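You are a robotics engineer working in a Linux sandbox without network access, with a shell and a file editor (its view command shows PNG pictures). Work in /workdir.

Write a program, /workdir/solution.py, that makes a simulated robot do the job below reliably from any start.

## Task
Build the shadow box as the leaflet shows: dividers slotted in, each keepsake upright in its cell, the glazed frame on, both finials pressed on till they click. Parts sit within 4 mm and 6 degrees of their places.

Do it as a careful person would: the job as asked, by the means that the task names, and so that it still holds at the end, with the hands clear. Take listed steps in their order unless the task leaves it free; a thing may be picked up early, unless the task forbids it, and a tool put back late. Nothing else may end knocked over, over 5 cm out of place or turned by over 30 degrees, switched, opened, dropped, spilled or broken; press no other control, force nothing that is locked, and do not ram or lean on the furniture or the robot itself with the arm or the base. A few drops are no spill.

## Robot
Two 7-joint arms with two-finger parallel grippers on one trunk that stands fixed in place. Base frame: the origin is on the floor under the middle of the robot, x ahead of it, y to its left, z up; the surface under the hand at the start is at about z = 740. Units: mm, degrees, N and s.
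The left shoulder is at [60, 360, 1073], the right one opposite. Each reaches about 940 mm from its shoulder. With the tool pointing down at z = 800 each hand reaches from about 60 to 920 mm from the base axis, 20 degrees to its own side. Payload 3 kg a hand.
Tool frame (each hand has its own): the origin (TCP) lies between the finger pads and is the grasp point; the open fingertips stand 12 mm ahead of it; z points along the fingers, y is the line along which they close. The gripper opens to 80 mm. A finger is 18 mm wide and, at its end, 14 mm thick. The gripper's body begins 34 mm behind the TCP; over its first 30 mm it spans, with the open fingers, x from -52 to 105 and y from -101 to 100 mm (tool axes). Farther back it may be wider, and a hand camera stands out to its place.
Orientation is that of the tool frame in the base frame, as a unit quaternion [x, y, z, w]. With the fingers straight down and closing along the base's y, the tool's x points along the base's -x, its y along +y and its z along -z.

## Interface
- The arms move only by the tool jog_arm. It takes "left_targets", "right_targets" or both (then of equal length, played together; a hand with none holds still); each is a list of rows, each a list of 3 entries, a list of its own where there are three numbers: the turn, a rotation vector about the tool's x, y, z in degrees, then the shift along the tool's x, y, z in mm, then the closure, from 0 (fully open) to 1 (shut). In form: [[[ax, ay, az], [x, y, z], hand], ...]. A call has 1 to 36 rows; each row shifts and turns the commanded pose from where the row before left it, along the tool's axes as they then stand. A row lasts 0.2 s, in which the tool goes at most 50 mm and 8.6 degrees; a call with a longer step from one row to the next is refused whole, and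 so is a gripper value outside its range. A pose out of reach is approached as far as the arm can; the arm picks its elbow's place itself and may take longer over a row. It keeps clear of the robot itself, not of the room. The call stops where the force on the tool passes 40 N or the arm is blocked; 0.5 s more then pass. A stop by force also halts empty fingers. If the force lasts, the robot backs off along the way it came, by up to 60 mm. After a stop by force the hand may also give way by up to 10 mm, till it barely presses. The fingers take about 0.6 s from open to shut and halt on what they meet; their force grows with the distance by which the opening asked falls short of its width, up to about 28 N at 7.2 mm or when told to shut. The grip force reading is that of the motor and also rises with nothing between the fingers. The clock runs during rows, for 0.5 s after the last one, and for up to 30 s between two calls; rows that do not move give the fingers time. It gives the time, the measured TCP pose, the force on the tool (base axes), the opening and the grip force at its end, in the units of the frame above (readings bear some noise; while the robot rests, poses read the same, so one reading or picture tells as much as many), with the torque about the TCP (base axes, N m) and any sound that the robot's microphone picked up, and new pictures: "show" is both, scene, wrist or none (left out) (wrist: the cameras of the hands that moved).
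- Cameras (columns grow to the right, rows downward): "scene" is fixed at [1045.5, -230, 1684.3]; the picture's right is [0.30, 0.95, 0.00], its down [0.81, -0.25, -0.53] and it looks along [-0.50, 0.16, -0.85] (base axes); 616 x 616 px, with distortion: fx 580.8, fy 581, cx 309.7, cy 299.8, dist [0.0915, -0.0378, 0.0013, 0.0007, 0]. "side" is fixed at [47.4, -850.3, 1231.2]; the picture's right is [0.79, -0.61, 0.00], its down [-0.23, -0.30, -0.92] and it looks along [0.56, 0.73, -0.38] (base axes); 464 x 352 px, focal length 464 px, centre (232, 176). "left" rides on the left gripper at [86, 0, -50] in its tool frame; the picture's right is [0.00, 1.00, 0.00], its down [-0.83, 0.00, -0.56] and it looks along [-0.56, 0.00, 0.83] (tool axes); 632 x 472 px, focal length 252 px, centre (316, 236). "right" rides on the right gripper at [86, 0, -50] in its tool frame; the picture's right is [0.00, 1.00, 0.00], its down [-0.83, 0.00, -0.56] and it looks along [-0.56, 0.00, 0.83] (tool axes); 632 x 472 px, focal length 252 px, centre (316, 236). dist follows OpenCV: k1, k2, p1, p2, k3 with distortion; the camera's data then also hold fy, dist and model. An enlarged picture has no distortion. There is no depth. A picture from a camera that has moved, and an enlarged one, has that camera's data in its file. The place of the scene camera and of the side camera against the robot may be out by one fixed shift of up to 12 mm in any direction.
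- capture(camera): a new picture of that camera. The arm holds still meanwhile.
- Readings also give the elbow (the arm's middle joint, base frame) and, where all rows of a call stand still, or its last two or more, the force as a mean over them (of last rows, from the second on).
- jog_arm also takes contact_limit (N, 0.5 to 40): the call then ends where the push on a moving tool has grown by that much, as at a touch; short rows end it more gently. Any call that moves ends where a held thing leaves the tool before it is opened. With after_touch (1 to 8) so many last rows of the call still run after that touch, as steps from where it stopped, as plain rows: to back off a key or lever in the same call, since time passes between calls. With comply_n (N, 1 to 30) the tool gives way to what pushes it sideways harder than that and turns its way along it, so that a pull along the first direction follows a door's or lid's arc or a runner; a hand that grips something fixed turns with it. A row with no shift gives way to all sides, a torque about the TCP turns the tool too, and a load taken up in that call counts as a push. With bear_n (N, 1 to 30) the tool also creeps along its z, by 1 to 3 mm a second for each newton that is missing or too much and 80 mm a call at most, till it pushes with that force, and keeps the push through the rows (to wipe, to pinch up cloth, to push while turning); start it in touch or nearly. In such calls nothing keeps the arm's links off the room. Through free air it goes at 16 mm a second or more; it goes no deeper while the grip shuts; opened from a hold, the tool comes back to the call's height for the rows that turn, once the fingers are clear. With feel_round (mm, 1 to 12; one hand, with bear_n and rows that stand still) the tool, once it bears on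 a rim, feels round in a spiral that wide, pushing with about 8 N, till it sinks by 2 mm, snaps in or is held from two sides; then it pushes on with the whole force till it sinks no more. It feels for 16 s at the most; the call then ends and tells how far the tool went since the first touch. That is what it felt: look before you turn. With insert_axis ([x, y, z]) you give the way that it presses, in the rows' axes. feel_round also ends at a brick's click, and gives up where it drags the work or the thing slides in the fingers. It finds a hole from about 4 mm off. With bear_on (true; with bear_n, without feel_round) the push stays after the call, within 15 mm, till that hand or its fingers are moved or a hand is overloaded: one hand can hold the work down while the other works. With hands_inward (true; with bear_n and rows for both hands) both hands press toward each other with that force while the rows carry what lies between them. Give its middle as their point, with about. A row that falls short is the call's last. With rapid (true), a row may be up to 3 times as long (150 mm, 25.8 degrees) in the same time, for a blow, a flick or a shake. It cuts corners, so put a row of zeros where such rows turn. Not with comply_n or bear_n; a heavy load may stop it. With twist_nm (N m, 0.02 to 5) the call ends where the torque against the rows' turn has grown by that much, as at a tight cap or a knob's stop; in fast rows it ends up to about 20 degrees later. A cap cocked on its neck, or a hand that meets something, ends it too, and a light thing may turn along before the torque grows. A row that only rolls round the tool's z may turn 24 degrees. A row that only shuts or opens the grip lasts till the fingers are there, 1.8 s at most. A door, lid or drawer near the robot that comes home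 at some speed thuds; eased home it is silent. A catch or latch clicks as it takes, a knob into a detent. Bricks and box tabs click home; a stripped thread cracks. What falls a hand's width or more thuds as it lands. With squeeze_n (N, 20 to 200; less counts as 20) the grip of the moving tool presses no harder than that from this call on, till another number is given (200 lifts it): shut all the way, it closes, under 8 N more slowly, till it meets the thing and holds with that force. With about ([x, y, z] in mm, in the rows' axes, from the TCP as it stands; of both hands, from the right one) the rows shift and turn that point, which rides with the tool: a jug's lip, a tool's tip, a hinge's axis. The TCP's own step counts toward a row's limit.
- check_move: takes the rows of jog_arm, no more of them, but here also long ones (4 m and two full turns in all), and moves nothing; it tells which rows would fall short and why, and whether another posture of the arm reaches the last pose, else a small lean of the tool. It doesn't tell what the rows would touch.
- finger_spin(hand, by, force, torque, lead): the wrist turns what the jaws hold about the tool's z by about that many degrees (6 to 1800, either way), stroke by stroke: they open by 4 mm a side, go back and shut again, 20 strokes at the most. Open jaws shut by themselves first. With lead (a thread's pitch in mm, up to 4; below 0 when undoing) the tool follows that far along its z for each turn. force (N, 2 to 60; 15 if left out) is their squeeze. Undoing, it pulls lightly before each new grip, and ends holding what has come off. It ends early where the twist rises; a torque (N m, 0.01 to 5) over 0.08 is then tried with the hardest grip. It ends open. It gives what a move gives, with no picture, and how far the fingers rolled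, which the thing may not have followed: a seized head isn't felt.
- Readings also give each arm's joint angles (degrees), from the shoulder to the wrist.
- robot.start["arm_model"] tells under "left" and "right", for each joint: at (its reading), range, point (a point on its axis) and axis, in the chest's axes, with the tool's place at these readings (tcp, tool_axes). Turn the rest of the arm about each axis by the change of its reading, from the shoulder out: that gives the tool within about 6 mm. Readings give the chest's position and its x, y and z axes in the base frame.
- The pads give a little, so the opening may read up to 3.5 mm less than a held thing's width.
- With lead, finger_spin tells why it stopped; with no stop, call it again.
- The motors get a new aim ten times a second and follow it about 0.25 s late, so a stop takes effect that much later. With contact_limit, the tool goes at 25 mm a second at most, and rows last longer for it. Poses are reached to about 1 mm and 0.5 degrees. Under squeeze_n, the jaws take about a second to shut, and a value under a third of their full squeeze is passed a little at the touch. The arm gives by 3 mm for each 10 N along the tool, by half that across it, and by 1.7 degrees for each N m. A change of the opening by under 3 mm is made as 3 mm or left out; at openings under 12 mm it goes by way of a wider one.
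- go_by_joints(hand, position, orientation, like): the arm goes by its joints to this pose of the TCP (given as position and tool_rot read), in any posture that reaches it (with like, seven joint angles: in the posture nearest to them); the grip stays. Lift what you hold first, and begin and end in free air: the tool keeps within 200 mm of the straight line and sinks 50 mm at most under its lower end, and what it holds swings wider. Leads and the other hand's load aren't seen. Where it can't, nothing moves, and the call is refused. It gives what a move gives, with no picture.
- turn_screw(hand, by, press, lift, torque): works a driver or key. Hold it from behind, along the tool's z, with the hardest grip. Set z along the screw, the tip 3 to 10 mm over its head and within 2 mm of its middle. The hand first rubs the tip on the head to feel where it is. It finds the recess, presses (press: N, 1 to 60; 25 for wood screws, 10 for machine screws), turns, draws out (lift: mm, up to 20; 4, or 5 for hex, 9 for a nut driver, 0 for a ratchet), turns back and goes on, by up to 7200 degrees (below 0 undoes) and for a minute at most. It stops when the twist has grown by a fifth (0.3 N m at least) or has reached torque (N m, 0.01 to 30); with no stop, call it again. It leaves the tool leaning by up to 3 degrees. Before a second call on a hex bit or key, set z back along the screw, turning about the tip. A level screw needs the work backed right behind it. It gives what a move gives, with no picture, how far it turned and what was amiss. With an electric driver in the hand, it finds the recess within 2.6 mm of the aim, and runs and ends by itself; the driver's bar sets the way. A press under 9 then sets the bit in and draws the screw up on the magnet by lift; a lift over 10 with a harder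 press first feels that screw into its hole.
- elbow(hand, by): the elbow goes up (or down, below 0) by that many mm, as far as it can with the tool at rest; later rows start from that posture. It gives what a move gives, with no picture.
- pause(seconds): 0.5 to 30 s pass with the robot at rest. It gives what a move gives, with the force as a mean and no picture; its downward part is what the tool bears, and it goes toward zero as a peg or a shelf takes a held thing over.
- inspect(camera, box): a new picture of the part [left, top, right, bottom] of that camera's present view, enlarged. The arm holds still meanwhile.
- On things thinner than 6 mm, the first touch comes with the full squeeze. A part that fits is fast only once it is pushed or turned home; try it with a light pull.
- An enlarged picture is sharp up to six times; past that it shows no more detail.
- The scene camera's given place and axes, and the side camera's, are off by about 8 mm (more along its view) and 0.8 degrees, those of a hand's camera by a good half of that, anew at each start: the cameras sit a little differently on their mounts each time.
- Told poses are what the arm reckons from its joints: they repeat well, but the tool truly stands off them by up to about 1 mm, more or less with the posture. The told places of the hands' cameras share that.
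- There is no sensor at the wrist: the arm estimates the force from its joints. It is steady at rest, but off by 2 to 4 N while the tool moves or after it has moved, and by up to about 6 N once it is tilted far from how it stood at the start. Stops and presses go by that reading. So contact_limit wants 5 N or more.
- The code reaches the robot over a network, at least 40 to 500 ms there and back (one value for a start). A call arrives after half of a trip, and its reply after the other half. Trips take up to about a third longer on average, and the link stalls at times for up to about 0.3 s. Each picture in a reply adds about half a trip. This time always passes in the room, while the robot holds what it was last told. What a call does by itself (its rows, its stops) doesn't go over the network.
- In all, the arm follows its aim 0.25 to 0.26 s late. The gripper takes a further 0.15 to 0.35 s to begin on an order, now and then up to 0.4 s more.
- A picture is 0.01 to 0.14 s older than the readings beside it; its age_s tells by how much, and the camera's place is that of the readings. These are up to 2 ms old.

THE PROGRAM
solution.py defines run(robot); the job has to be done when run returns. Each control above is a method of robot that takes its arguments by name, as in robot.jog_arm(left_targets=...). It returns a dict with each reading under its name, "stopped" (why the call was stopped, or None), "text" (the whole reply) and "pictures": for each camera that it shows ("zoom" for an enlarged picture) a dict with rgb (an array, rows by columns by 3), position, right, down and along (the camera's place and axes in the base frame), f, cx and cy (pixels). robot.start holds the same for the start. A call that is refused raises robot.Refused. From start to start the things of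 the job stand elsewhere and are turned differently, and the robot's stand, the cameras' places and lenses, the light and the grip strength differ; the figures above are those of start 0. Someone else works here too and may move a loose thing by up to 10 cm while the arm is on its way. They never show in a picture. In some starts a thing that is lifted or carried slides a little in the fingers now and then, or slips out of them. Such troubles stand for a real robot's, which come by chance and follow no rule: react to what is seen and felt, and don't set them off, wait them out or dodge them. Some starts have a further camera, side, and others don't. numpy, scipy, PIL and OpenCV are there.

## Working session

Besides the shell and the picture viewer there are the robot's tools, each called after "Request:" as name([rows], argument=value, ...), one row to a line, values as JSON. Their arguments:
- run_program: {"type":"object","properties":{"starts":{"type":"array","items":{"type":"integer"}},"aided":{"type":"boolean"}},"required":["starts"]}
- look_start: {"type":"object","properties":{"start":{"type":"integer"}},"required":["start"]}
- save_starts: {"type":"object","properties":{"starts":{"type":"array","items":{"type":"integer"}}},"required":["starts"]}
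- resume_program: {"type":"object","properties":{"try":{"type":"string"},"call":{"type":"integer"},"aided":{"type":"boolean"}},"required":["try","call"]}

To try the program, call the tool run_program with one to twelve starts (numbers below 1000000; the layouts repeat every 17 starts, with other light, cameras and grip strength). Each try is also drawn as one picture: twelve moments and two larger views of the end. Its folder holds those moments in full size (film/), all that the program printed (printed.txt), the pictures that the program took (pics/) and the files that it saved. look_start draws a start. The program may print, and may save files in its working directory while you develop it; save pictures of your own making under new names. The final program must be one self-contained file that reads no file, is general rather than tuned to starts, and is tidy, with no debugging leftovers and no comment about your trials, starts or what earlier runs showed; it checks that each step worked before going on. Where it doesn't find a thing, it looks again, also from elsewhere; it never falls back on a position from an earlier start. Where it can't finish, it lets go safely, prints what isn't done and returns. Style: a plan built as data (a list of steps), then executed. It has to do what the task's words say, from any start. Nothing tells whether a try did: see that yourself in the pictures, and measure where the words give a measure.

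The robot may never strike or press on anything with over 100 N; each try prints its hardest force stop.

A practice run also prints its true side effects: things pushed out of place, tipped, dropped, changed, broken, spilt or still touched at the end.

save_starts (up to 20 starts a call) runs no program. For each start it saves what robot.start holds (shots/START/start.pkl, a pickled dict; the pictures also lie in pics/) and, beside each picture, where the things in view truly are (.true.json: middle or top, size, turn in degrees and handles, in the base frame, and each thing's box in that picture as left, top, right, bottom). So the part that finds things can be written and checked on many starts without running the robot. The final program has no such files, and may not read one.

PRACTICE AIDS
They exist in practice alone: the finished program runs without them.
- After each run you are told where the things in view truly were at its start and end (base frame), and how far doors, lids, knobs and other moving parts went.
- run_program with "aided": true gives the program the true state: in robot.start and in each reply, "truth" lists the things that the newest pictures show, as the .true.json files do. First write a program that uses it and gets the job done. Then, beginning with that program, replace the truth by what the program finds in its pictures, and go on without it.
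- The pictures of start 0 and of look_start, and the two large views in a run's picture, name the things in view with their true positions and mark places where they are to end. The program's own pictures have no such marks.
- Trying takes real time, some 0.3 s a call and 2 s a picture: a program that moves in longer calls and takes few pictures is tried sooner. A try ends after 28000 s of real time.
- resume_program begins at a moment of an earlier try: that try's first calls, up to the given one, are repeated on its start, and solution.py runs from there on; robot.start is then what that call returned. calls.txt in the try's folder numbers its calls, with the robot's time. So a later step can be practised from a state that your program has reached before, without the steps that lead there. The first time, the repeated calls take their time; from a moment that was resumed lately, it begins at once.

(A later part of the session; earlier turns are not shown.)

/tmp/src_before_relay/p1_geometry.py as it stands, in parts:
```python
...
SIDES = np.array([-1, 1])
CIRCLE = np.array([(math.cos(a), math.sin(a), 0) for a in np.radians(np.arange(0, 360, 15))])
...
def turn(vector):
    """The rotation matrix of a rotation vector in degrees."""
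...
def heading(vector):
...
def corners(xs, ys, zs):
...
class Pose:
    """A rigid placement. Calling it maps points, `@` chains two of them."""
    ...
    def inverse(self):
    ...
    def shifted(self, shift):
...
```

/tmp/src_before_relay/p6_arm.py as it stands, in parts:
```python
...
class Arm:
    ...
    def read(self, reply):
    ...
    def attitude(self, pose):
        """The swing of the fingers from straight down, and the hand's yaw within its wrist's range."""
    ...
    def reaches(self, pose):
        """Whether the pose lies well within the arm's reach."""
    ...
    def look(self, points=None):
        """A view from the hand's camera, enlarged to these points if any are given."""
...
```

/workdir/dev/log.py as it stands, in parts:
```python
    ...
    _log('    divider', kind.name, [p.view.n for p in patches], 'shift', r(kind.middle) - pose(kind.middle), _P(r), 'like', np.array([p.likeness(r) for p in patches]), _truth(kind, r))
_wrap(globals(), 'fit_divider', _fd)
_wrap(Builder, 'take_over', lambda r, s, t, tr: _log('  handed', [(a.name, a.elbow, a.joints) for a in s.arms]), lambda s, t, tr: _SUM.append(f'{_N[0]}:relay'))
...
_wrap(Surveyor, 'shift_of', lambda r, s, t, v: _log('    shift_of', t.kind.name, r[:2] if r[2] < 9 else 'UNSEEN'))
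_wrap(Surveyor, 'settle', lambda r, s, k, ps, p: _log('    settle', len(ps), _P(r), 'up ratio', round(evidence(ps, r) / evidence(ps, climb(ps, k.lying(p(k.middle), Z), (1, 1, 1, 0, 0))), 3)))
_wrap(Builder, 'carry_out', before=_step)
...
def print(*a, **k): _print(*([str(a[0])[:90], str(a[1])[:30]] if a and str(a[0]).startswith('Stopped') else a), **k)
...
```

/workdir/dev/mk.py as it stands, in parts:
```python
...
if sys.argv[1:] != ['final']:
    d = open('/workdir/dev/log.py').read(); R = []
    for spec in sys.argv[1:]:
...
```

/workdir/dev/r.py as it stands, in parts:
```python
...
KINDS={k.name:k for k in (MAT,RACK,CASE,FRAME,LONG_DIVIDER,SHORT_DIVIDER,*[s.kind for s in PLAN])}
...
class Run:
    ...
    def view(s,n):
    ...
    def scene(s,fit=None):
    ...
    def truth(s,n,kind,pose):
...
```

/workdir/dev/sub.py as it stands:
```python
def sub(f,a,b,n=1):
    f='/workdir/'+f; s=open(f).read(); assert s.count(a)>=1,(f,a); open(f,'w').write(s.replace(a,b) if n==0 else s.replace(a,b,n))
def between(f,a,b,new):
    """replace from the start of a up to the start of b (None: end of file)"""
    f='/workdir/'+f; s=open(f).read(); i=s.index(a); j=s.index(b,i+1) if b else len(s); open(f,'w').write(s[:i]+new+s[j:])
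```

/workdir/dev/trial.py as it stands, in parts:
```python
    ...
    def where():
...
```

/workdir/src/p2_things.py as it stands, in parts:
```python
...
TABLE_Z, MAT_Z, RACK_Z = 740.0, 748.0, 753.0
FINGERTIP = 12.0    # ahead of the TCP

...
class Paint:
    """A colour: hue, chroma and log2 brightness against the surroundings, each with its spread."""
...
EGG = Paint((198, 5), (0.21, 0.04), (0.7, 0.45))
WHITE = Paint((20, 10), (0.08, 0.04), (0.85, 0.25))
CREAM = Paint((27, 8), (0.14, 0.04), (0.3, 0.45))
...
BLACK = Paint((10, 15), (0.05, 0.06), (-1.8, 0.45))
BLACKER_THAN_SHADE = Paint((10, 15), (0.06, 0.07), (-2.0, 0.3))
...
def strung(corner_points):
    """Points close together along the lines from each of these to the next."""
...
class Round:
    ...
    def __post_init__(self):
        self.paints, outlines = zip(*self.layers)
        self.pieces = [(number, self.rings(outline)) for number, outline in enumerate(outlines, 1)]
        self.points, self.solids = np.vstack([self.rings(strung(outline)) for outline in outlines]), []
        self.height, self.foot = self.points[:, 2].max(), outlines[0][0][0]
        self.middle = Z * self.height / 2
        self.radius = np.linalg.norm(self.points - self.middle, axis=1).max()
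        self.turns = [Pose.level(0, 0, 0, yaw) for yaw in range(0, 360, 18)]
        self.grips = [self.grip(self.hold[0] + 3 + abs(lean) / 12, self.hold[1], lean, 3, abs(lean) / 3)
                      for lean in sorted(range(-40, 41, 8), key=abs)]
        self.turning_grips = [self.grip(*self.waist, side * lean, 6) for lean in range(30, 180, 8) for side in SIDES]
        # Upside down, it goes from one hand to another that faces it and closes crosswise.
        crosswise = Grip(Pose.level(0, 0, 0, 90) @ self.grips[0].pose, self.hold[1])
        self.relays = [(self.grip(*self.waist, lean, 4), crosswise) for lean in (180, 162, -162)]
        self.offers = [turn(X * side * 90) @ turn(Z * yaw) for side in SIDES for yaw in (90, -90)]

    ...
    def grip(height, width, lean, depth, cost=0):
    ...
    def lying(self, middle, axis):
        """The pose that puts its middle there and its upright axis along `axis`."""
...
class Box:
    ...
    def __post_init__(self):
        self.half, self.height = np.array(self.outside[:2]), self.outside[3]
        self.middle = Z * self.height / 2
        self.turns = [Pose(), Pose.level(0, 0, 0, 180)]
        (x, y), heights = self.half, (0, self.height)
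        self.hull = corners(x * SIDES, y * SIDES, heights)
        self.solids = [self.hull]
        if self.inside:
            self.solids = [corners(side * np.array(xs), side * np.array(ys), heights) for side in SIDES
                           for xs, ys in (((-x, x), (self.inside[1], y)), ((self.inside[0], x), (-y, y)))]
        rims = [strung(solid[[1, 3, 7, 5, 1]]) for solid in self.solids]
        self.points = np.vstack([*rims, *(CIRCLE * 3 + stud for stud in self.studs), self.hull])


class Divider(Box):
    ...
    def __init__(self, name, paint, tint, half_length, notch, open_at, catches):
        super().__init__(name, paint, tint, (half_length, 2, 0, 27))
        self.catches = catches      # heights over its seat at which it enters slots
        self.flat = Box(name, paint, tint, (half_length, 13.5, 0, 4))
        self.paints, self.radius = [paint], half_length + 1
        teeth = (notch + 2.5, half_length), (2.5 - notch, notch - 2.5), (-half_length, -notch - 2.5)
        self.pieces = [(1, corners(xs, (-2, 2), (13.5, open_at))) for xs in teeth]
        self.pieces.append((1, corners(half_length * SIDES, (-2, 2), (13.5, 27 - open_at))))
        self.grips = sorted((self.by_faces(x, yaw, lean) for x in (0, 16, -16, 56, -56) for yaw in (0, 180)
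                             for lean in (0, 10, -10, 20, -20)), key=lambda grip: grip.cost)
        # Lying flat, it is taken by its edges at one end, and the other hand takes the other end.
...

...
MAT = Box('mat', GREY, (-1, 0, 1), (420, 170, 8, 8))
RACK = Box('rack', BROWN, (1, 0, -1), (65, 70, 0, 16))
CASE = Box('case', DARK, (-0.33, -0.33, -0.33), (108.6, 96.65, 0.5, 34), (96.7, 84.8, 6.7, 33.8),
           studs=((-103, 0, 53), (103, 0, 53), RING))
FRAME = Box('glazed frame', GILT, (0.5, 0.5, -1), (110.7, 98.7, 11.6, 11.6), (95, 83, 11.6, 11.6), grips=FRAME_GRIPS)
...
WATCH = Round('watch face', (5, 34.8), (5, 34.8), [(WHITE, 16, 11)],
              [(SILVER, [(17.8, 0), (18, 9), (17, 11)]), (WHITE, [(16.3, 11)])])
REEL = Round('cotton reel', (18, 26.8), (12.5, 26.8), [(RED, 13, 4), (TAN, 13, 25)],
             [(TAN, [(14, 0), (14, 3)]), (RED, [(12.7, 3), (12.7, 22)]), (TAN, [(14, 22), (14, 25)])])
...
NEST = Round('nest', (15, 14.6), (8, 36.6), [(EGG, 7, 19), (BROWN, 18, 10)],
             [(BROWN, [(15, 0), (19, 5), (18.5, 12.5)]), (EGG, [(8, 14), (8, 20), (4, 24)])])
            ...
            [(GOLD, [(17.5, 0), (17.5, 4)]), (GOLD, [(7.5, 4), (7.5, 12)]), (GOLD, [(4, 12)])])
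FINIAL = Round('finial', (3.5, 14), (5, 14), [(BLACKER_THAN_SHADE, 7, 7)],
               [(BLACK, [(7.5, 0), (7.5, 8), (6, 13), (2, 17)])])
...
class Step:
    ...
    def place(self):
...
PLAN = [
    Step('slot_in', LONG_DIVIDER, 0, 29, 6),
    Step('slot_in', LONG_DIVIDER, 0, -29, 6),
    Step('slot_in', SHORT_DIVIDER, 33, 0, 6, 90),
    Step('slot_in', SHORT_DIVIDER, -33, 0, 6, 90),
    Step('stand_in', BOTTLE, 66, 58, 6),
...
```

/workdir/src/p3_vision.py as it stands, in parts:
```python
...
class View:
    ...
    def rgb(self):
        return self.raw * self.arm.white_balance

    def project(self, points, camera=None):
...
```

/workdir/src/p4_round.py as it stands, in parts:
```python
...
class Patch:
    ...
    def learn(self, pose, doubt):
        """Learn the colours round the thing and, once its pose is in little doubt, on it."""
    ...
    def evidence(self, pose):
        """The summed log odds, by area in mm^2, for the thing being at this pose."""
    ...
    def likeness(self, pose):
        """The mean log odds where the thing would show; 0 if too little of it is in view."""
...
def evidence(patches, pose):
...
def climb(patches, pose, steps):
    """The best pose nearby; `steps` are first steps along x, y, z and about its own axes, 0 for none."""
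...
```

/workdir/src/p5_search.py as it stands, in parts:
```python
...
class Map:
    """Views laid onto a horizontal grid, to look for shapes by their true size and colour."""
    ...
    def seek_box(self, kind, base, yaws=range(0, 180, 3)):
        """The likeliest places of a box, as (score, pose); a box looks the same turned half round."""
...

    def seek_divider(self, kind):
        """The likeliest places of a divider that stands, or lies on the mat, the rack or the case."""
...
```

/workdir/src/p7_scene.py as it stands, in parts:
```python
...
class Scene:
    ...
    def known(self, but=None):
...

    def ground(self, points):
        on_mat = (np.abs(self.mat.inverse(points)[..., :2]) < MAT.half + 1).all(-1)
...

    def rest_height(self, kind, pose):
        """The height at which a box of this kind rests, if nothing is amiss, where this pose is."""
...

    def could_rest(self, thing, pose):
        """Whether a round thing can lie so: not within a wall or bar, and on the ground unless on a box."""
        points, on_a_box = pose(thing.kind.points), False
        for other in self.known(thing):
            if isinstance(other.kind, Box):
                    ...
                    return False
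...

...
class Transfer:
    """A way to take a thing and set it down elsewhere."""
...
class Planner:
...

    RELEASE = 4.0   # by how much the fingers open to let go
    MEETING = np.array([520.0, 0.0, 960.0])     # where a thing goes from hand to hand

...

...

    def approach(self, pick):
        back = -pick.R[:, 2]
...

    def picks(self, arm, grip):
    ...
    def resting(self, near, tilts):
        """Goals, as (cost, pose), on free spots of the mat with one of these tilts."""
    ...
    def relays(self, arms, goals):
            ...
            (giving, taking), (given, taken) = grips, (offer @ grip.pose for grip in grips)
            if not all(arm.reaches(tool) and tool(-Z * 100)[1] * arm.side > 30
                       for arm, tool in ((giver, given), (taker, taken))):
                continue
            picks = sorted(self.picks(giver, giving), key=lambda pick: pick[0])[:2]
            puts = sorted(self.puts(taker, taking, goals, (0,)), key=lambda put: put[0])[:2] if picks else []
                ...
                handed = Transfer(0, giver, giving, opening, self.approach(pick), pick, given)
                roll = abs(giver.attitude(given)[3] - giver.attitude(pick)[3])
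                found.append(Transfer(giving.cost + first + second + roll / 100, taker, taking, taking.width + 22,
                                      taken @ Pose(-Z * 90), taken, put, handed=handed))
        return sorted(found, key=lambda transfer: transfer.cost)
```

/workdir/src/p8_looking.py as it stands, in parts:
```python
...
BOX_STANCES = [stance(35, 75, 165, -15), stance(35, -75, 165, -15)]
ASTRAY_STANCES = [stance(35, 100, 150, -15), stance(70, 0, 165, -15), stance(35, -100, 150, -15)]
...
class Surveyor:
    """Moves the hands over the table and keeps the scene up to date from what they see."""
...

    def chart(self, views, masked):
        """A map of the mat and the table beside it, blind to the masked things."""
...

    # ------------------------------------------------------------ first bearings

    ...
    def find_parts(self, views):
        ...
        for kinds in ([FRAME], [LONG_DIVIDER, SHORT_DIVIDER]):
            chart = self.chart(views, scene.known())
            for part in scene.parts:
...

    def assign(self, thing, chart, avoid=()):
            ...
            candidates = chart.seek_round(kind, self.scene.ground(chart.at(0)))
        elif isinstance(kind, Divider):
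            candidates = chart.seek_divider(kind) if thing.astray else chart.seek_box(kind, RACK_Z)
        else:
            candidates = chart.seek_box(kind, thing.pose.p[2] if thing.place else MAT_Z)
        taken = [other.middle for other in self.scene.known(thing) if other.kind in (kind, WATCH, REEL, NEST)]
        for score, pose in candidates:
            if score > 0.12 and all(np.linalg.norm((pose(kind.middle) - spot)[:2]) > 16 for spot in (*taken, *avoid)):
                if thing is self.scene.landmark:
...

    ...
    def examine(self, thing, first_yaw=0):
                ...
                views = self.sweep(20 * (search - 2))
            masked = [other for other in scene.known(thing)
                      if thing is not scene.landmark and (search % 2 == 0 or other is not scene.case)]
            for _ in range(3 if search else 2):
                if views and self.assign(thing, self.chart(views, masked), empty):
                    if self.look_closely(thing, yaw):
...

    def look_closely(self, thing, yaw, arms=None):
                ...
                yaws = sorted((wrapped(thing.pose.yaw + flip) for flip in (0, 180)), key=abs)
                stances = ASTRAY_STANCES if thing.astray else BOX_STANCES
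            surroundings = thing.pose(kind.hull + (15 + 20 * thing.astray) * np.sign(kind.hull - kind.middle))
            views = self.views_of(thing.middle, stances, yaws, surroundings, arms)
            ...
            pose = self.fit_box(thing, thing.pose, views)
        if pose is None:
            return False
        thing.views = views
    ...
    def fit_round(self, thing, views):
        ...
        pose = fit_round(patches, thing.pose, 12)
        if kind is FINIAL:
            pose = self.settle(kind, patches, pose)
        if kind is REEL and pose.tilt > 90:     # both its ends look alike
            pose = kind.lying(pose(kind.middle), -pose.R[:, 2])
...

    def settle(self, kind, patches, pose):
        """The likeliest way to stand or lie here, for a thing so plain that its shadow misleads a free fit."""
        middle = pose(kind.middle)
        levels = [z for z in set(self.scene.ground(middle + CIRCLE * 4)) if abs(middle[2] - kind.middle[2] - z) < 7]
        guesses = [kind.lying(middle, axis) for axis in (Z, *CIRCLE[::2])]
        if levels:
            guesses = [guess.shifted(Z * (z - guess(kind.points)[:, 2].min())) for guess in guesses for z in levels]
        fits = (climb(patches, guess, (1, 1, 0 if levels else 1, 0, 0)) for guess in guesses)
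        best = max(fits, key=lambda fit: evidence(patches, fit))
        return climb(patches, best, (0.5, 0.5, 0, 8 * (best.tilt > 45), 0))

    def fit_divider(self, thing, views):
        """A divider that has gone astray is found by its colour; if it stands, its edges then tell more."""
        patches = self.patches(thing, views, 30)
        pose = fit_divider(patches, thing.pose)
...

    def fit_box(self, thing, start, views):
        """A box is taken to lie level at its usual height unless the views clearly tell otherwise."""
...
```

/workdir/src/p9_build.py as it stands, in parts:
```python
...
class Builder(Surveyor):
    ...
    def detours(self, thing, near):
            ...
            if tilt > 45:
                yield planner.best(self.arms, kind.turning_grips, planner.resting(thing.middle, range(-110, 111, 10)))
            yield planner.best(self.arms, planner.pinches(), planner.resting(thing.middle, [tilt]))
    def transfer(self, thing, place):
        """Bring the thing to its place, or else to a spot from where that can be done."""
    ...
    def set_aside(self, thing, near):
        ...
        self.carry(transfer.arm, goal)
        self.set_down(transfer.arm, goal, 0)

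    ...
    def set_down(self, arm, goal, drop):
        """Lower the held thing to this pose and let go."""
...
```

View /workdir/view/a.png

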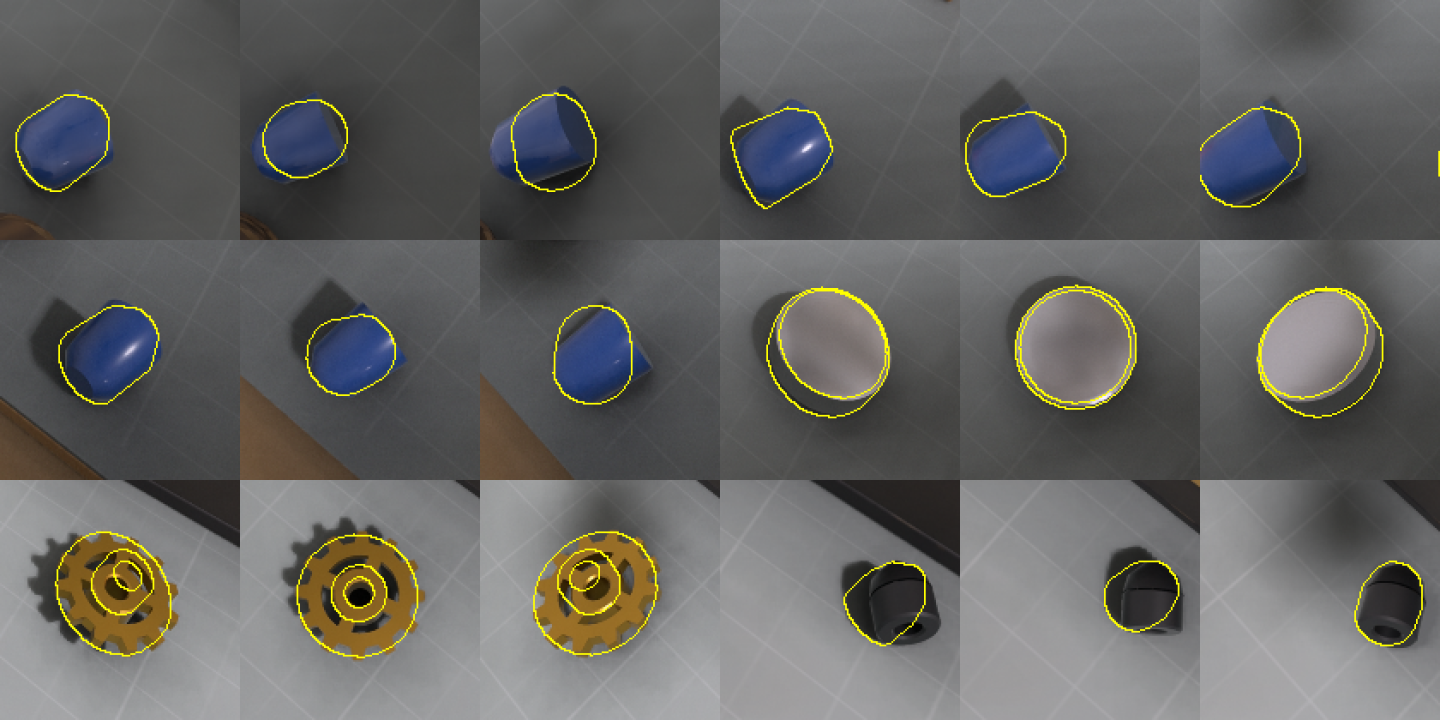

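```bash
cd /workdir; cat > /tmp/e3.py <<'EOF'
exec(open('/workdir/dev/sub.py').read())
P2,P3,P4,P5,P7,P8,P9=['src/'+n+'.py' for n in 'p2_things p3_vision p4_round p5_search p7_scene p8_looking p9_build'.split()]
sub(P3,'''        return self.raw * self.arm.white_balance
''','''        """The picture with the mat's colour made grey; what is overexposed stays white."""
        return np.minimum(self.raw * self.arm.white_balance, 255 * self.arm.white_balance.min())
''')
sub(P2,"WHITE = Paint((20, 10), (0.08, 0.04), (0.85, 0.25))","WHITE = Paint((10, 25), (0.055, 0.05), (0.8, 0.25))")
sub(P2,"FINGERTIP = 12.0","FLOOR, GLASS = 6.0, 2.6     # over the undersides of the case and of the frame\nFINGERTIP = 12.0")
sub(P2,'''        self.turning_grips = [self.grip(*self.waist, side * lean, 6) for lean in range(30, 180, 8) for side in SIDES]
''','''        self.turning_grips = [self.grip(*self.waist, side * lean, depth, 3 * (6 - depth))
                              for depth in (6, 3) for lean in range(30, 180, 8) for side in SIDES]
        hull = cv2.convexHull(np.vstack([*outlines, [(0, 0), (0, self.height)]]).astype(np.float32))[:, 0]
        sides = [end - start for start, end in zip(hull, np.roll(hull, -1, 0)) if start[0] + end[0] > 0]
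        self.rests = [abs(heading(side)) for side in sides if np.linalg.norm(side) > 3.9]   # tilts at which it can lie
''')
sub(P2,'''        self.solids = [self.hull]
''','''        self.solids, self.paints, self.radius = [self.hull], [self.paint], np.hypot(x, y) + 1
''')
sub(P2,'''        rims = [strung(''','''        self.pieces = [(1, solid) for solid in self.solids]
        self.tumbles = [0 * X, *(axis * side * 20 for axis in (X, Y) for side in SIDES)]
        rims = [strung(''')
sub(P2,"        self.paints, self.radius = [paint], half_length + 1\n","        self.tumbles = [X * roll for roll in range(0, 180, 36)]\n")
sub(P2,"[(BLACKER_THAN_SHADE, 7, 7)]","[(BLACKER_THAN_SHADE, 7, 7), (BLACK, 7, 7)]")
between(P4,"def fit_divider(",None,'''def fit_fallen(patches, pose):
    """The pose of a box near this one, whether it stands, leans or lies."""
    kind = patches[0].kind

    def tumbled(guess, rotation):
        return guess @ Pose(kind.middle, turn(rotation)) @ Pose(-kind.middle)

    def best(guesses, steps):
        return max((climb(patches, guess, steps) for guess in guesses), key=lambda fit: evidence(patches, fit))

    pose = best([pose], (10, 10, 10, 0, 4, 4))
    for doubt in (4, 1.5):
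        pose = best((tumbled(pose, rotation) for rotation in kind.tumbles), (4, 4, 4, 15, 2, 2))
        for patch in patches:
            patch.learn(pose, doubt)
    either_way = [guess for guess in (pose, tumbled(pose, X * 180)) if guess.tilt < 140]
    return best(either_way, (1.5, 1.5, 1.5, 5, 0.7, 0.7))
''')
between(P5,"    def seek_divider(",None,'''    def seek_fallen(self, kind):
        """The likeliest places of a divider or frame that may lie on the mat, the rack or the case."""
        heights = [MAT_Z + below for below in (0, RACK.height, CASE.height)]
        if isinstance(kind, Divider):
            found = self.seek_box(kind, RACK_Z) + [(score, pose @ Pose((0, 13.5, 2), turn(X * 90)))
                                                   for z in heights for score, pose in self.seek_box(kind.flat, z)]
        else:
            found = [candidate for z in heights for candidate in self.seek_box(kind, z)]
        return sorted(found, key=lambda candidate: -candidate[0])
''')
# scene
between(P7,"    def ground(self","    def rest_height(",'''    def masks(self, sought=None, look_inside=False):
        """Convex bodies round the known things, where a search need not look; the glass is a place to look."""
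        bodies = []
        for thing in self.known(sought):
            kind = thing.kind
            parts = [kind.hull if kind.solids else kind.points]
            if kind in (CASE, FRAME):
                parts = kind.solids if look_inside or self.frame.place else parts
            elif look_inside if kind is RACK else self.under_glass(thing):
                continue
            bodies += [thing.pose(part + 4 * np.sign(part - part.mean(0))) for part in parts]
        return bodies

    def under_glass(self, thing):
        return bool(self.frame.place and thing.place and thing.place.p[2] < CASE.height)

    def ground(self, points):
        """The height of the table, the mat, the case's floor or the frame's glass at these points."""
        heights = TABLE_Z
        for pose, half, top in ((self.mat, MAT.half + 1, MAT.height), (self.case.pose, CASE.inside[:2], FLOOR),
                                (self.frame.pose, FRAME.inside[:2], GLASS)):
            if pose:
                spots = pose.inverse(points * (1, 1, 0) + Z * pose.p[2]) * (1, 1, 0)
                heights = np.where((np.abs(spots[..., :2]) < half).all(-1), pose(spots + Z * top)[..., 2], heights)
        return heights

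''')
sub(P7,'''        points, on_a_box = pose(thing.kind.points), False
''','''        if self.under_glass(thing):
            return True
        points, on_a_box = pose(thing.kind.points), False
''')
sub(P7,"MEETING = np.array([520.0, 0.0, 960.0])","MEETING = np.array([520.0, -80.0, 960.0])")
between(P7,"            if not all(arm.reaches(tool) and tool(-Z * 100)","            picks = sorted(self.picks(giver",'''            meeting = self.meeting_strain(giver, given) + self.meeting_strain(taker, taken)
            if meeting == np.inf:
                continue
''')
sub(P7,'''                roll = abs(giver.attitude(given)[3] - giver.attitude(pick)[3])
                found.append(Transfer(giving.cost + first + second + roll / 100, taker, taking, taking.width + 22,
''','''                found.append(Transfer(giving.cost + first + meeting + second, taker, taking, taking.width + 26,
''')
sub(P7,'''    def approach(self, pick):''','''    def meeting_strain(self, arm, tool):
        """The same where two hands meet: each stays on its own side, and neither points up."""
        if tool.R[2, 2] > 0.2 or (tool(-Z * 100) - self.MEETING)[1] * arm.side < 30 or not arm.reaches(tool):
            return np.inf
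        return abs(arm.attitude(tool)[3] + 50 * arm.side) / 5

    def approach(self, pick):''')
# looking
between(P8,"    def chart(self","    # ------------------------------------------------------------ first bearings",'''    def chart(self, views, masks):
        """A map of the mat and the table beside it."""
        extent = self.scene.mat(corners((-570, 570), (-180, 210), (0,)))
        return Map(views, extent.min(0), extent.max(0), 2, masks)

''')
sub(P8,"self.chart(views, scene.known())","self.chart(views, scene.masks())",0)
between(P8,"        elif isinstance(kind, Divider):\n            candidates","        taken = [",'''        elif thing.astray and thing is not self.scene.landmark:
            candidates = chart.seek_fallen(kind)
        else:
            base = thing.pose.p[2] if thing.place else RACK_Z if isinstance(kind, Divider) else MAT_Z
            candidates = chart.seek_box(kind, base)
''')
sub(P8,"        taken = [other.middle for other in self.scene.known(thing) if other.kind in (kind, WATCH, REEL, NEST)]\n",
'''        taken = [other.middle for other in self.scene.known(thing)
                 if other.kind in (kind, WATCH, REEL, NEST) and not self.scene.under_glass(other)]
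''')
between(P8,"            masked = [other for","            for _ in range(3 if search","            masks = [] if thing.kind in (CASE, FRAME) else scene.masks(thing, look_inside=search % 2)\n")
sub(P8,"self.chart(views, masked)","self.chart(views, masks)")
between(P8,"        elif isinstance(kind, Divider):\n            pose = not","        if pose is None:\n            return False",'''        elif thing is self.scene.landmark:
            pose = self.fit_box(thing, thing.pose, views)
        else:
            pose = not thing.astray and self.fit_box(thing, thing.pose, views) or self.fit_fallen(thing, views)
''')
sub(P8,'''                stances = ASTRAY_STANCES if thing.astray else BOX_STANCES
''','''                stances = ASTRAY_STANCES if thing.astray else stances
''')
between(P8,"    def fit_divider(","    def fit_box(",'''    def fit_fallen(self, thing, views):
        """A box that has gone astray is found by its colour; unless it has toppled, its edges then tell more."""
        patches = self.patches(thing, views, 30)
        pose = fit_fallen(patches, thing.pose)
        if np.median([patch.likeness(pose) for patch in patches]) < 0.3:
            return None
        if (thing.kind is FRAME or pose.tilt < 15) and (sharper := self.fit_box(thing, pose, views)):
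            return sharper
        return pose if np.median([patch.likeness(pose) for patch in patches]) > 0.6 else None

''')
sub(P8,'''        if kind is FINIAL:
            pose = self.settle(kind, patches, pose)
''','''        if kind is FINIAL or thing.astray:
            settled = self.settle(kind, patches, pose)
            if kind is FINIAL or evidence(patches, settled) > 0.96 * evidence(patches, pose):
                pose = settled
''')
between(P8,"    def settle(self","    def fit_fallen(",'''    def settle(self, kind, patches, pose):
        """The likeliest way to rest on the ground here; a plain shape or a shadow can mislead a free fit."""
        middle = pose(kind.middle)
        grounds = np.unique(self.scene.ground(middle + CIRCLE * 4).round())
        levels = [z for z in grounds if -7 < middle[2] - kind.middle[2] - z < (7 if kind is FINIAL else 11)]
        guesses = [kind.lying(middle, turn(axis * tilt) @ Z) for tilt in kind.rests
                   for axis in (CIRCLE[::2] if tilt % 180 else [X])]
        if levels:
            guesses = [guess.shifted(Z * (z - guess(kind.points)[:, 2].min())) for guess in guesses for z in levels]
        fits = (climb(patches, guess, (1, 1, 0 if levels else 1, 0, 0)) for guess in guesses)
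        best = max(fits, key=lambda fit: evidence(patches, fit))
        return climb(patches, best, (0.5, 0.5, 0, 8 * (45 < best.tilt < 170), 0))

''')
sub(P9,"planner.best(self.arms, kind.turning_grips, planner.resting(thing.middle, range(-110, 111, 10)))",
"planner.best(self.arms, kind.turning_grips, planner.resting(thing.middle, range(-110, 111, 10)),\n                                   range(0, 9, 2))")
sub(P9,"self.set_down(transfer.arm, goal, 0)","self.set_down(transfer.arm, goal, transfer.drop)")
sub('dev/log.py',"'fit_divider'","'fit_fallen'")
sub('dev/log.py',"round(evidence(ps, r) / evidence(ps, climb(ps, k.lying(p(k.middle), Z), (1, 1, 1, 0, 0))), 3)","round(evidence(ps, r) / (1e-9 + evidence(ps, p)), 3)")
EOF
python /tmp/e3.py; cat > dev/t3.py <<'EOF'
"""replay Surveyor.fit_round on logged close looks"""
exec(open('dev/r.py').read())
if sys.argv[1]=='rests':
    for s in PLAN[4:15]:
        if isinstance(s.kind,Round): print(s.kind.name,np.round(s.kind.rests))
    sys.exit()
for name in sys.argv[2:]:
    R=Run(name); seen=set()
    for f in R.fits:
        if 'known' not in f: continue
        kind=KINDS[f['kind']]; n=f['views'][-1]; e,t=R.truth(n,kind,Pose(*f['start']))
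        if t is None or np.linalg.norm(e[:2])>14 or t['centre'][2]>775 and t['tilt']<5: continue
        if sys.argv[1]=='fallen' and t['tilt']<28 or sys.argv[1]=='finial' and kind is not FINIAL or sys.argv[1]=='up' and (t['tilt']>28 or kind is FINIAL): continue
        key=(kind.name,tuple(np.round(np.array(t['centre'])/4)),t['tilt'])
        if key in seen: continue
        seen.add(key)
        S=Surveyor.__new__(Surveyor); S.scene=R.scene(f); th=min([p for p in S.scene.parts if p.kind is kind and p.pose],key=lambda p:np.linalg.norm(p.pose.p-f['start'][0])); th.astray=True
        if kind is FINIAL: S.scene.frame.place=PLAN[13].place
        t0=time.time(); pose=S.fit_round(th,[R.view(k) for k in f['views']]); err=pose and R.truth(n,kind,pose)[0]
        bad=pose is None or abs(pose.tilt-t['tilt'])>18 or np.linalg.norm(err[:2])>2.5
        print(name[-3:],n,kind.name[:6],'tt',t['tilt'],'free',round(Pose(*f['end']).tilt),'->',pose and round(pose.tilt),err,f'{time.time()-t0:.0f}s','BAD' if bad else 'ok',flush=True)
EOF
python dev/t3.py rests; (python dev/t3.py fallen 042_start17{0,1,2,3} > /tmp/a.txt & python dev/t3.py fallen 042_start17{5,7,8} 042_start180 035_start159 035_start161 > /tmp/b.txt; wait); cat /tmp/a.txt /tmp/b.txt | grep BAD; cat /tmp/a.txt /tmp/b.txt | grep -c ok; grep thimb /tmp/a.txt /tmp/b.txt | head -4
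```

```text
ink bottle [119. 180.   0.  89.]
watch face [180.   0.  89.]
cotton reel [180.   0.  90.]
thimble [ 95. 124. 180.   0.]
rose [104. 150. 180.   0.  68.]
toadstool [118. 153. 180.   0.  78.]
nest [ 94. 142. 180.   0.  51.]
china knob [147. 166. 180.   0.  68.  90.]
cog [141. 180.   0.  90.]
finial [107. 135.   0.  90.]
170 798 cog tt 178 free 6 -> None None 2s BAD
171 1326 watch  tt 121 free 51 -> 53 [ 4.1  1.3 -8.2] 1s BAD
171 1450 watch  tt 90 free 79 -> None None 1s BAD
172 833 nest tt 139 free 42 -> 42 [5.6 1.8 6.4] 2s BAD
173 641 watch  tt 180 free 7 -> 0 [-0.7 -1.4  0.7] 1s BAD
173 682 watch  tt 180 free 55 -> None None 1s BAD
178 461 watch  tt 180 free 76 -> None None 1s BAD
36
/tmp/a.txt:172 491 thimbl tt 96 free 15 -> 95 [ 0.3  0.4 -0.6] 1s ok
/tmp/a.txt:172 521 thimbl tt 96 free 19 -> 95 [ 0.5  0.7 -0.6] 1s ok
/tmp/a.txt:172 558 thimbl tt 96 free 100 -> 95 [-0.   0.5 -0.6] 1s ok
/tmp/a.txt:172 589 thimbl tt 96 free 98 -> 95 [ 0.5  0.5 -0.6] 1s ok
```

```bash
cd /workdir; ls; ls src dev; wc -l src/*; ls runs 2>/dev/null | tail -20
```

```text
dev
pics
runs
shots
solution.py
src
start0
truth_all.txt
view
dev:
base.py
cal.pkl
data.py
e1.py
e10.py
e11.py
e2.py
e3.py
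e4.py
e5.py
e6.py
e7.py
e8.py
e9.py
elb.py
fitcase.py
h.py
hook_astray.py
hook_slide.py
hook_slip.py
lg.sh
log.py
m_left.npy
m_right.npy
meas.py
mk.py
mont.py
ov.py
pv.py
r.py
slips.py
spy.py
sub.py
t1.py
t2.py
t3.py
t_audit.py
t_case.py
t_col.py
t_drop.py
t_f.py
t_fin.py
t_g.py
t_geo.py
t_leaf.py
t_r.py
t_ref.py
t_s.py
t_shape.py
t_unwind.py
t_v.py
td.py
td2.py
tl.py
trial.py
wb.pkl
x1.py
x2.py
x3.py

src:
p0_head.py
p1_geometry.py
p2_things.py
p3_vision.py
p4_round.py
p5_search.py
p6_arm.py
p7_scene.py
p8_looking.py
p9_build.py
   16 src/p0_head.py
   83 src/p1_geometry.py
  253 src/p2_things.py
  180 src/p3_vision.py
  123 src/p4_round.py
   87 src/p5_search.py
  128 src/p6_arm.py
  300 src/p7_scene.py
  344 src/p8_looking.py
  386 src/p9_build.py
 1900 total
035_start160
035_start161
035_start164
035_start166
035_start167
035_start169
036_start169
037_start169
038_start169
039_start164
040_start164
041_start154
042_start170
042_start171
042_start172
042_start173
042_start175
042_start177
042_start178
042_start180
```

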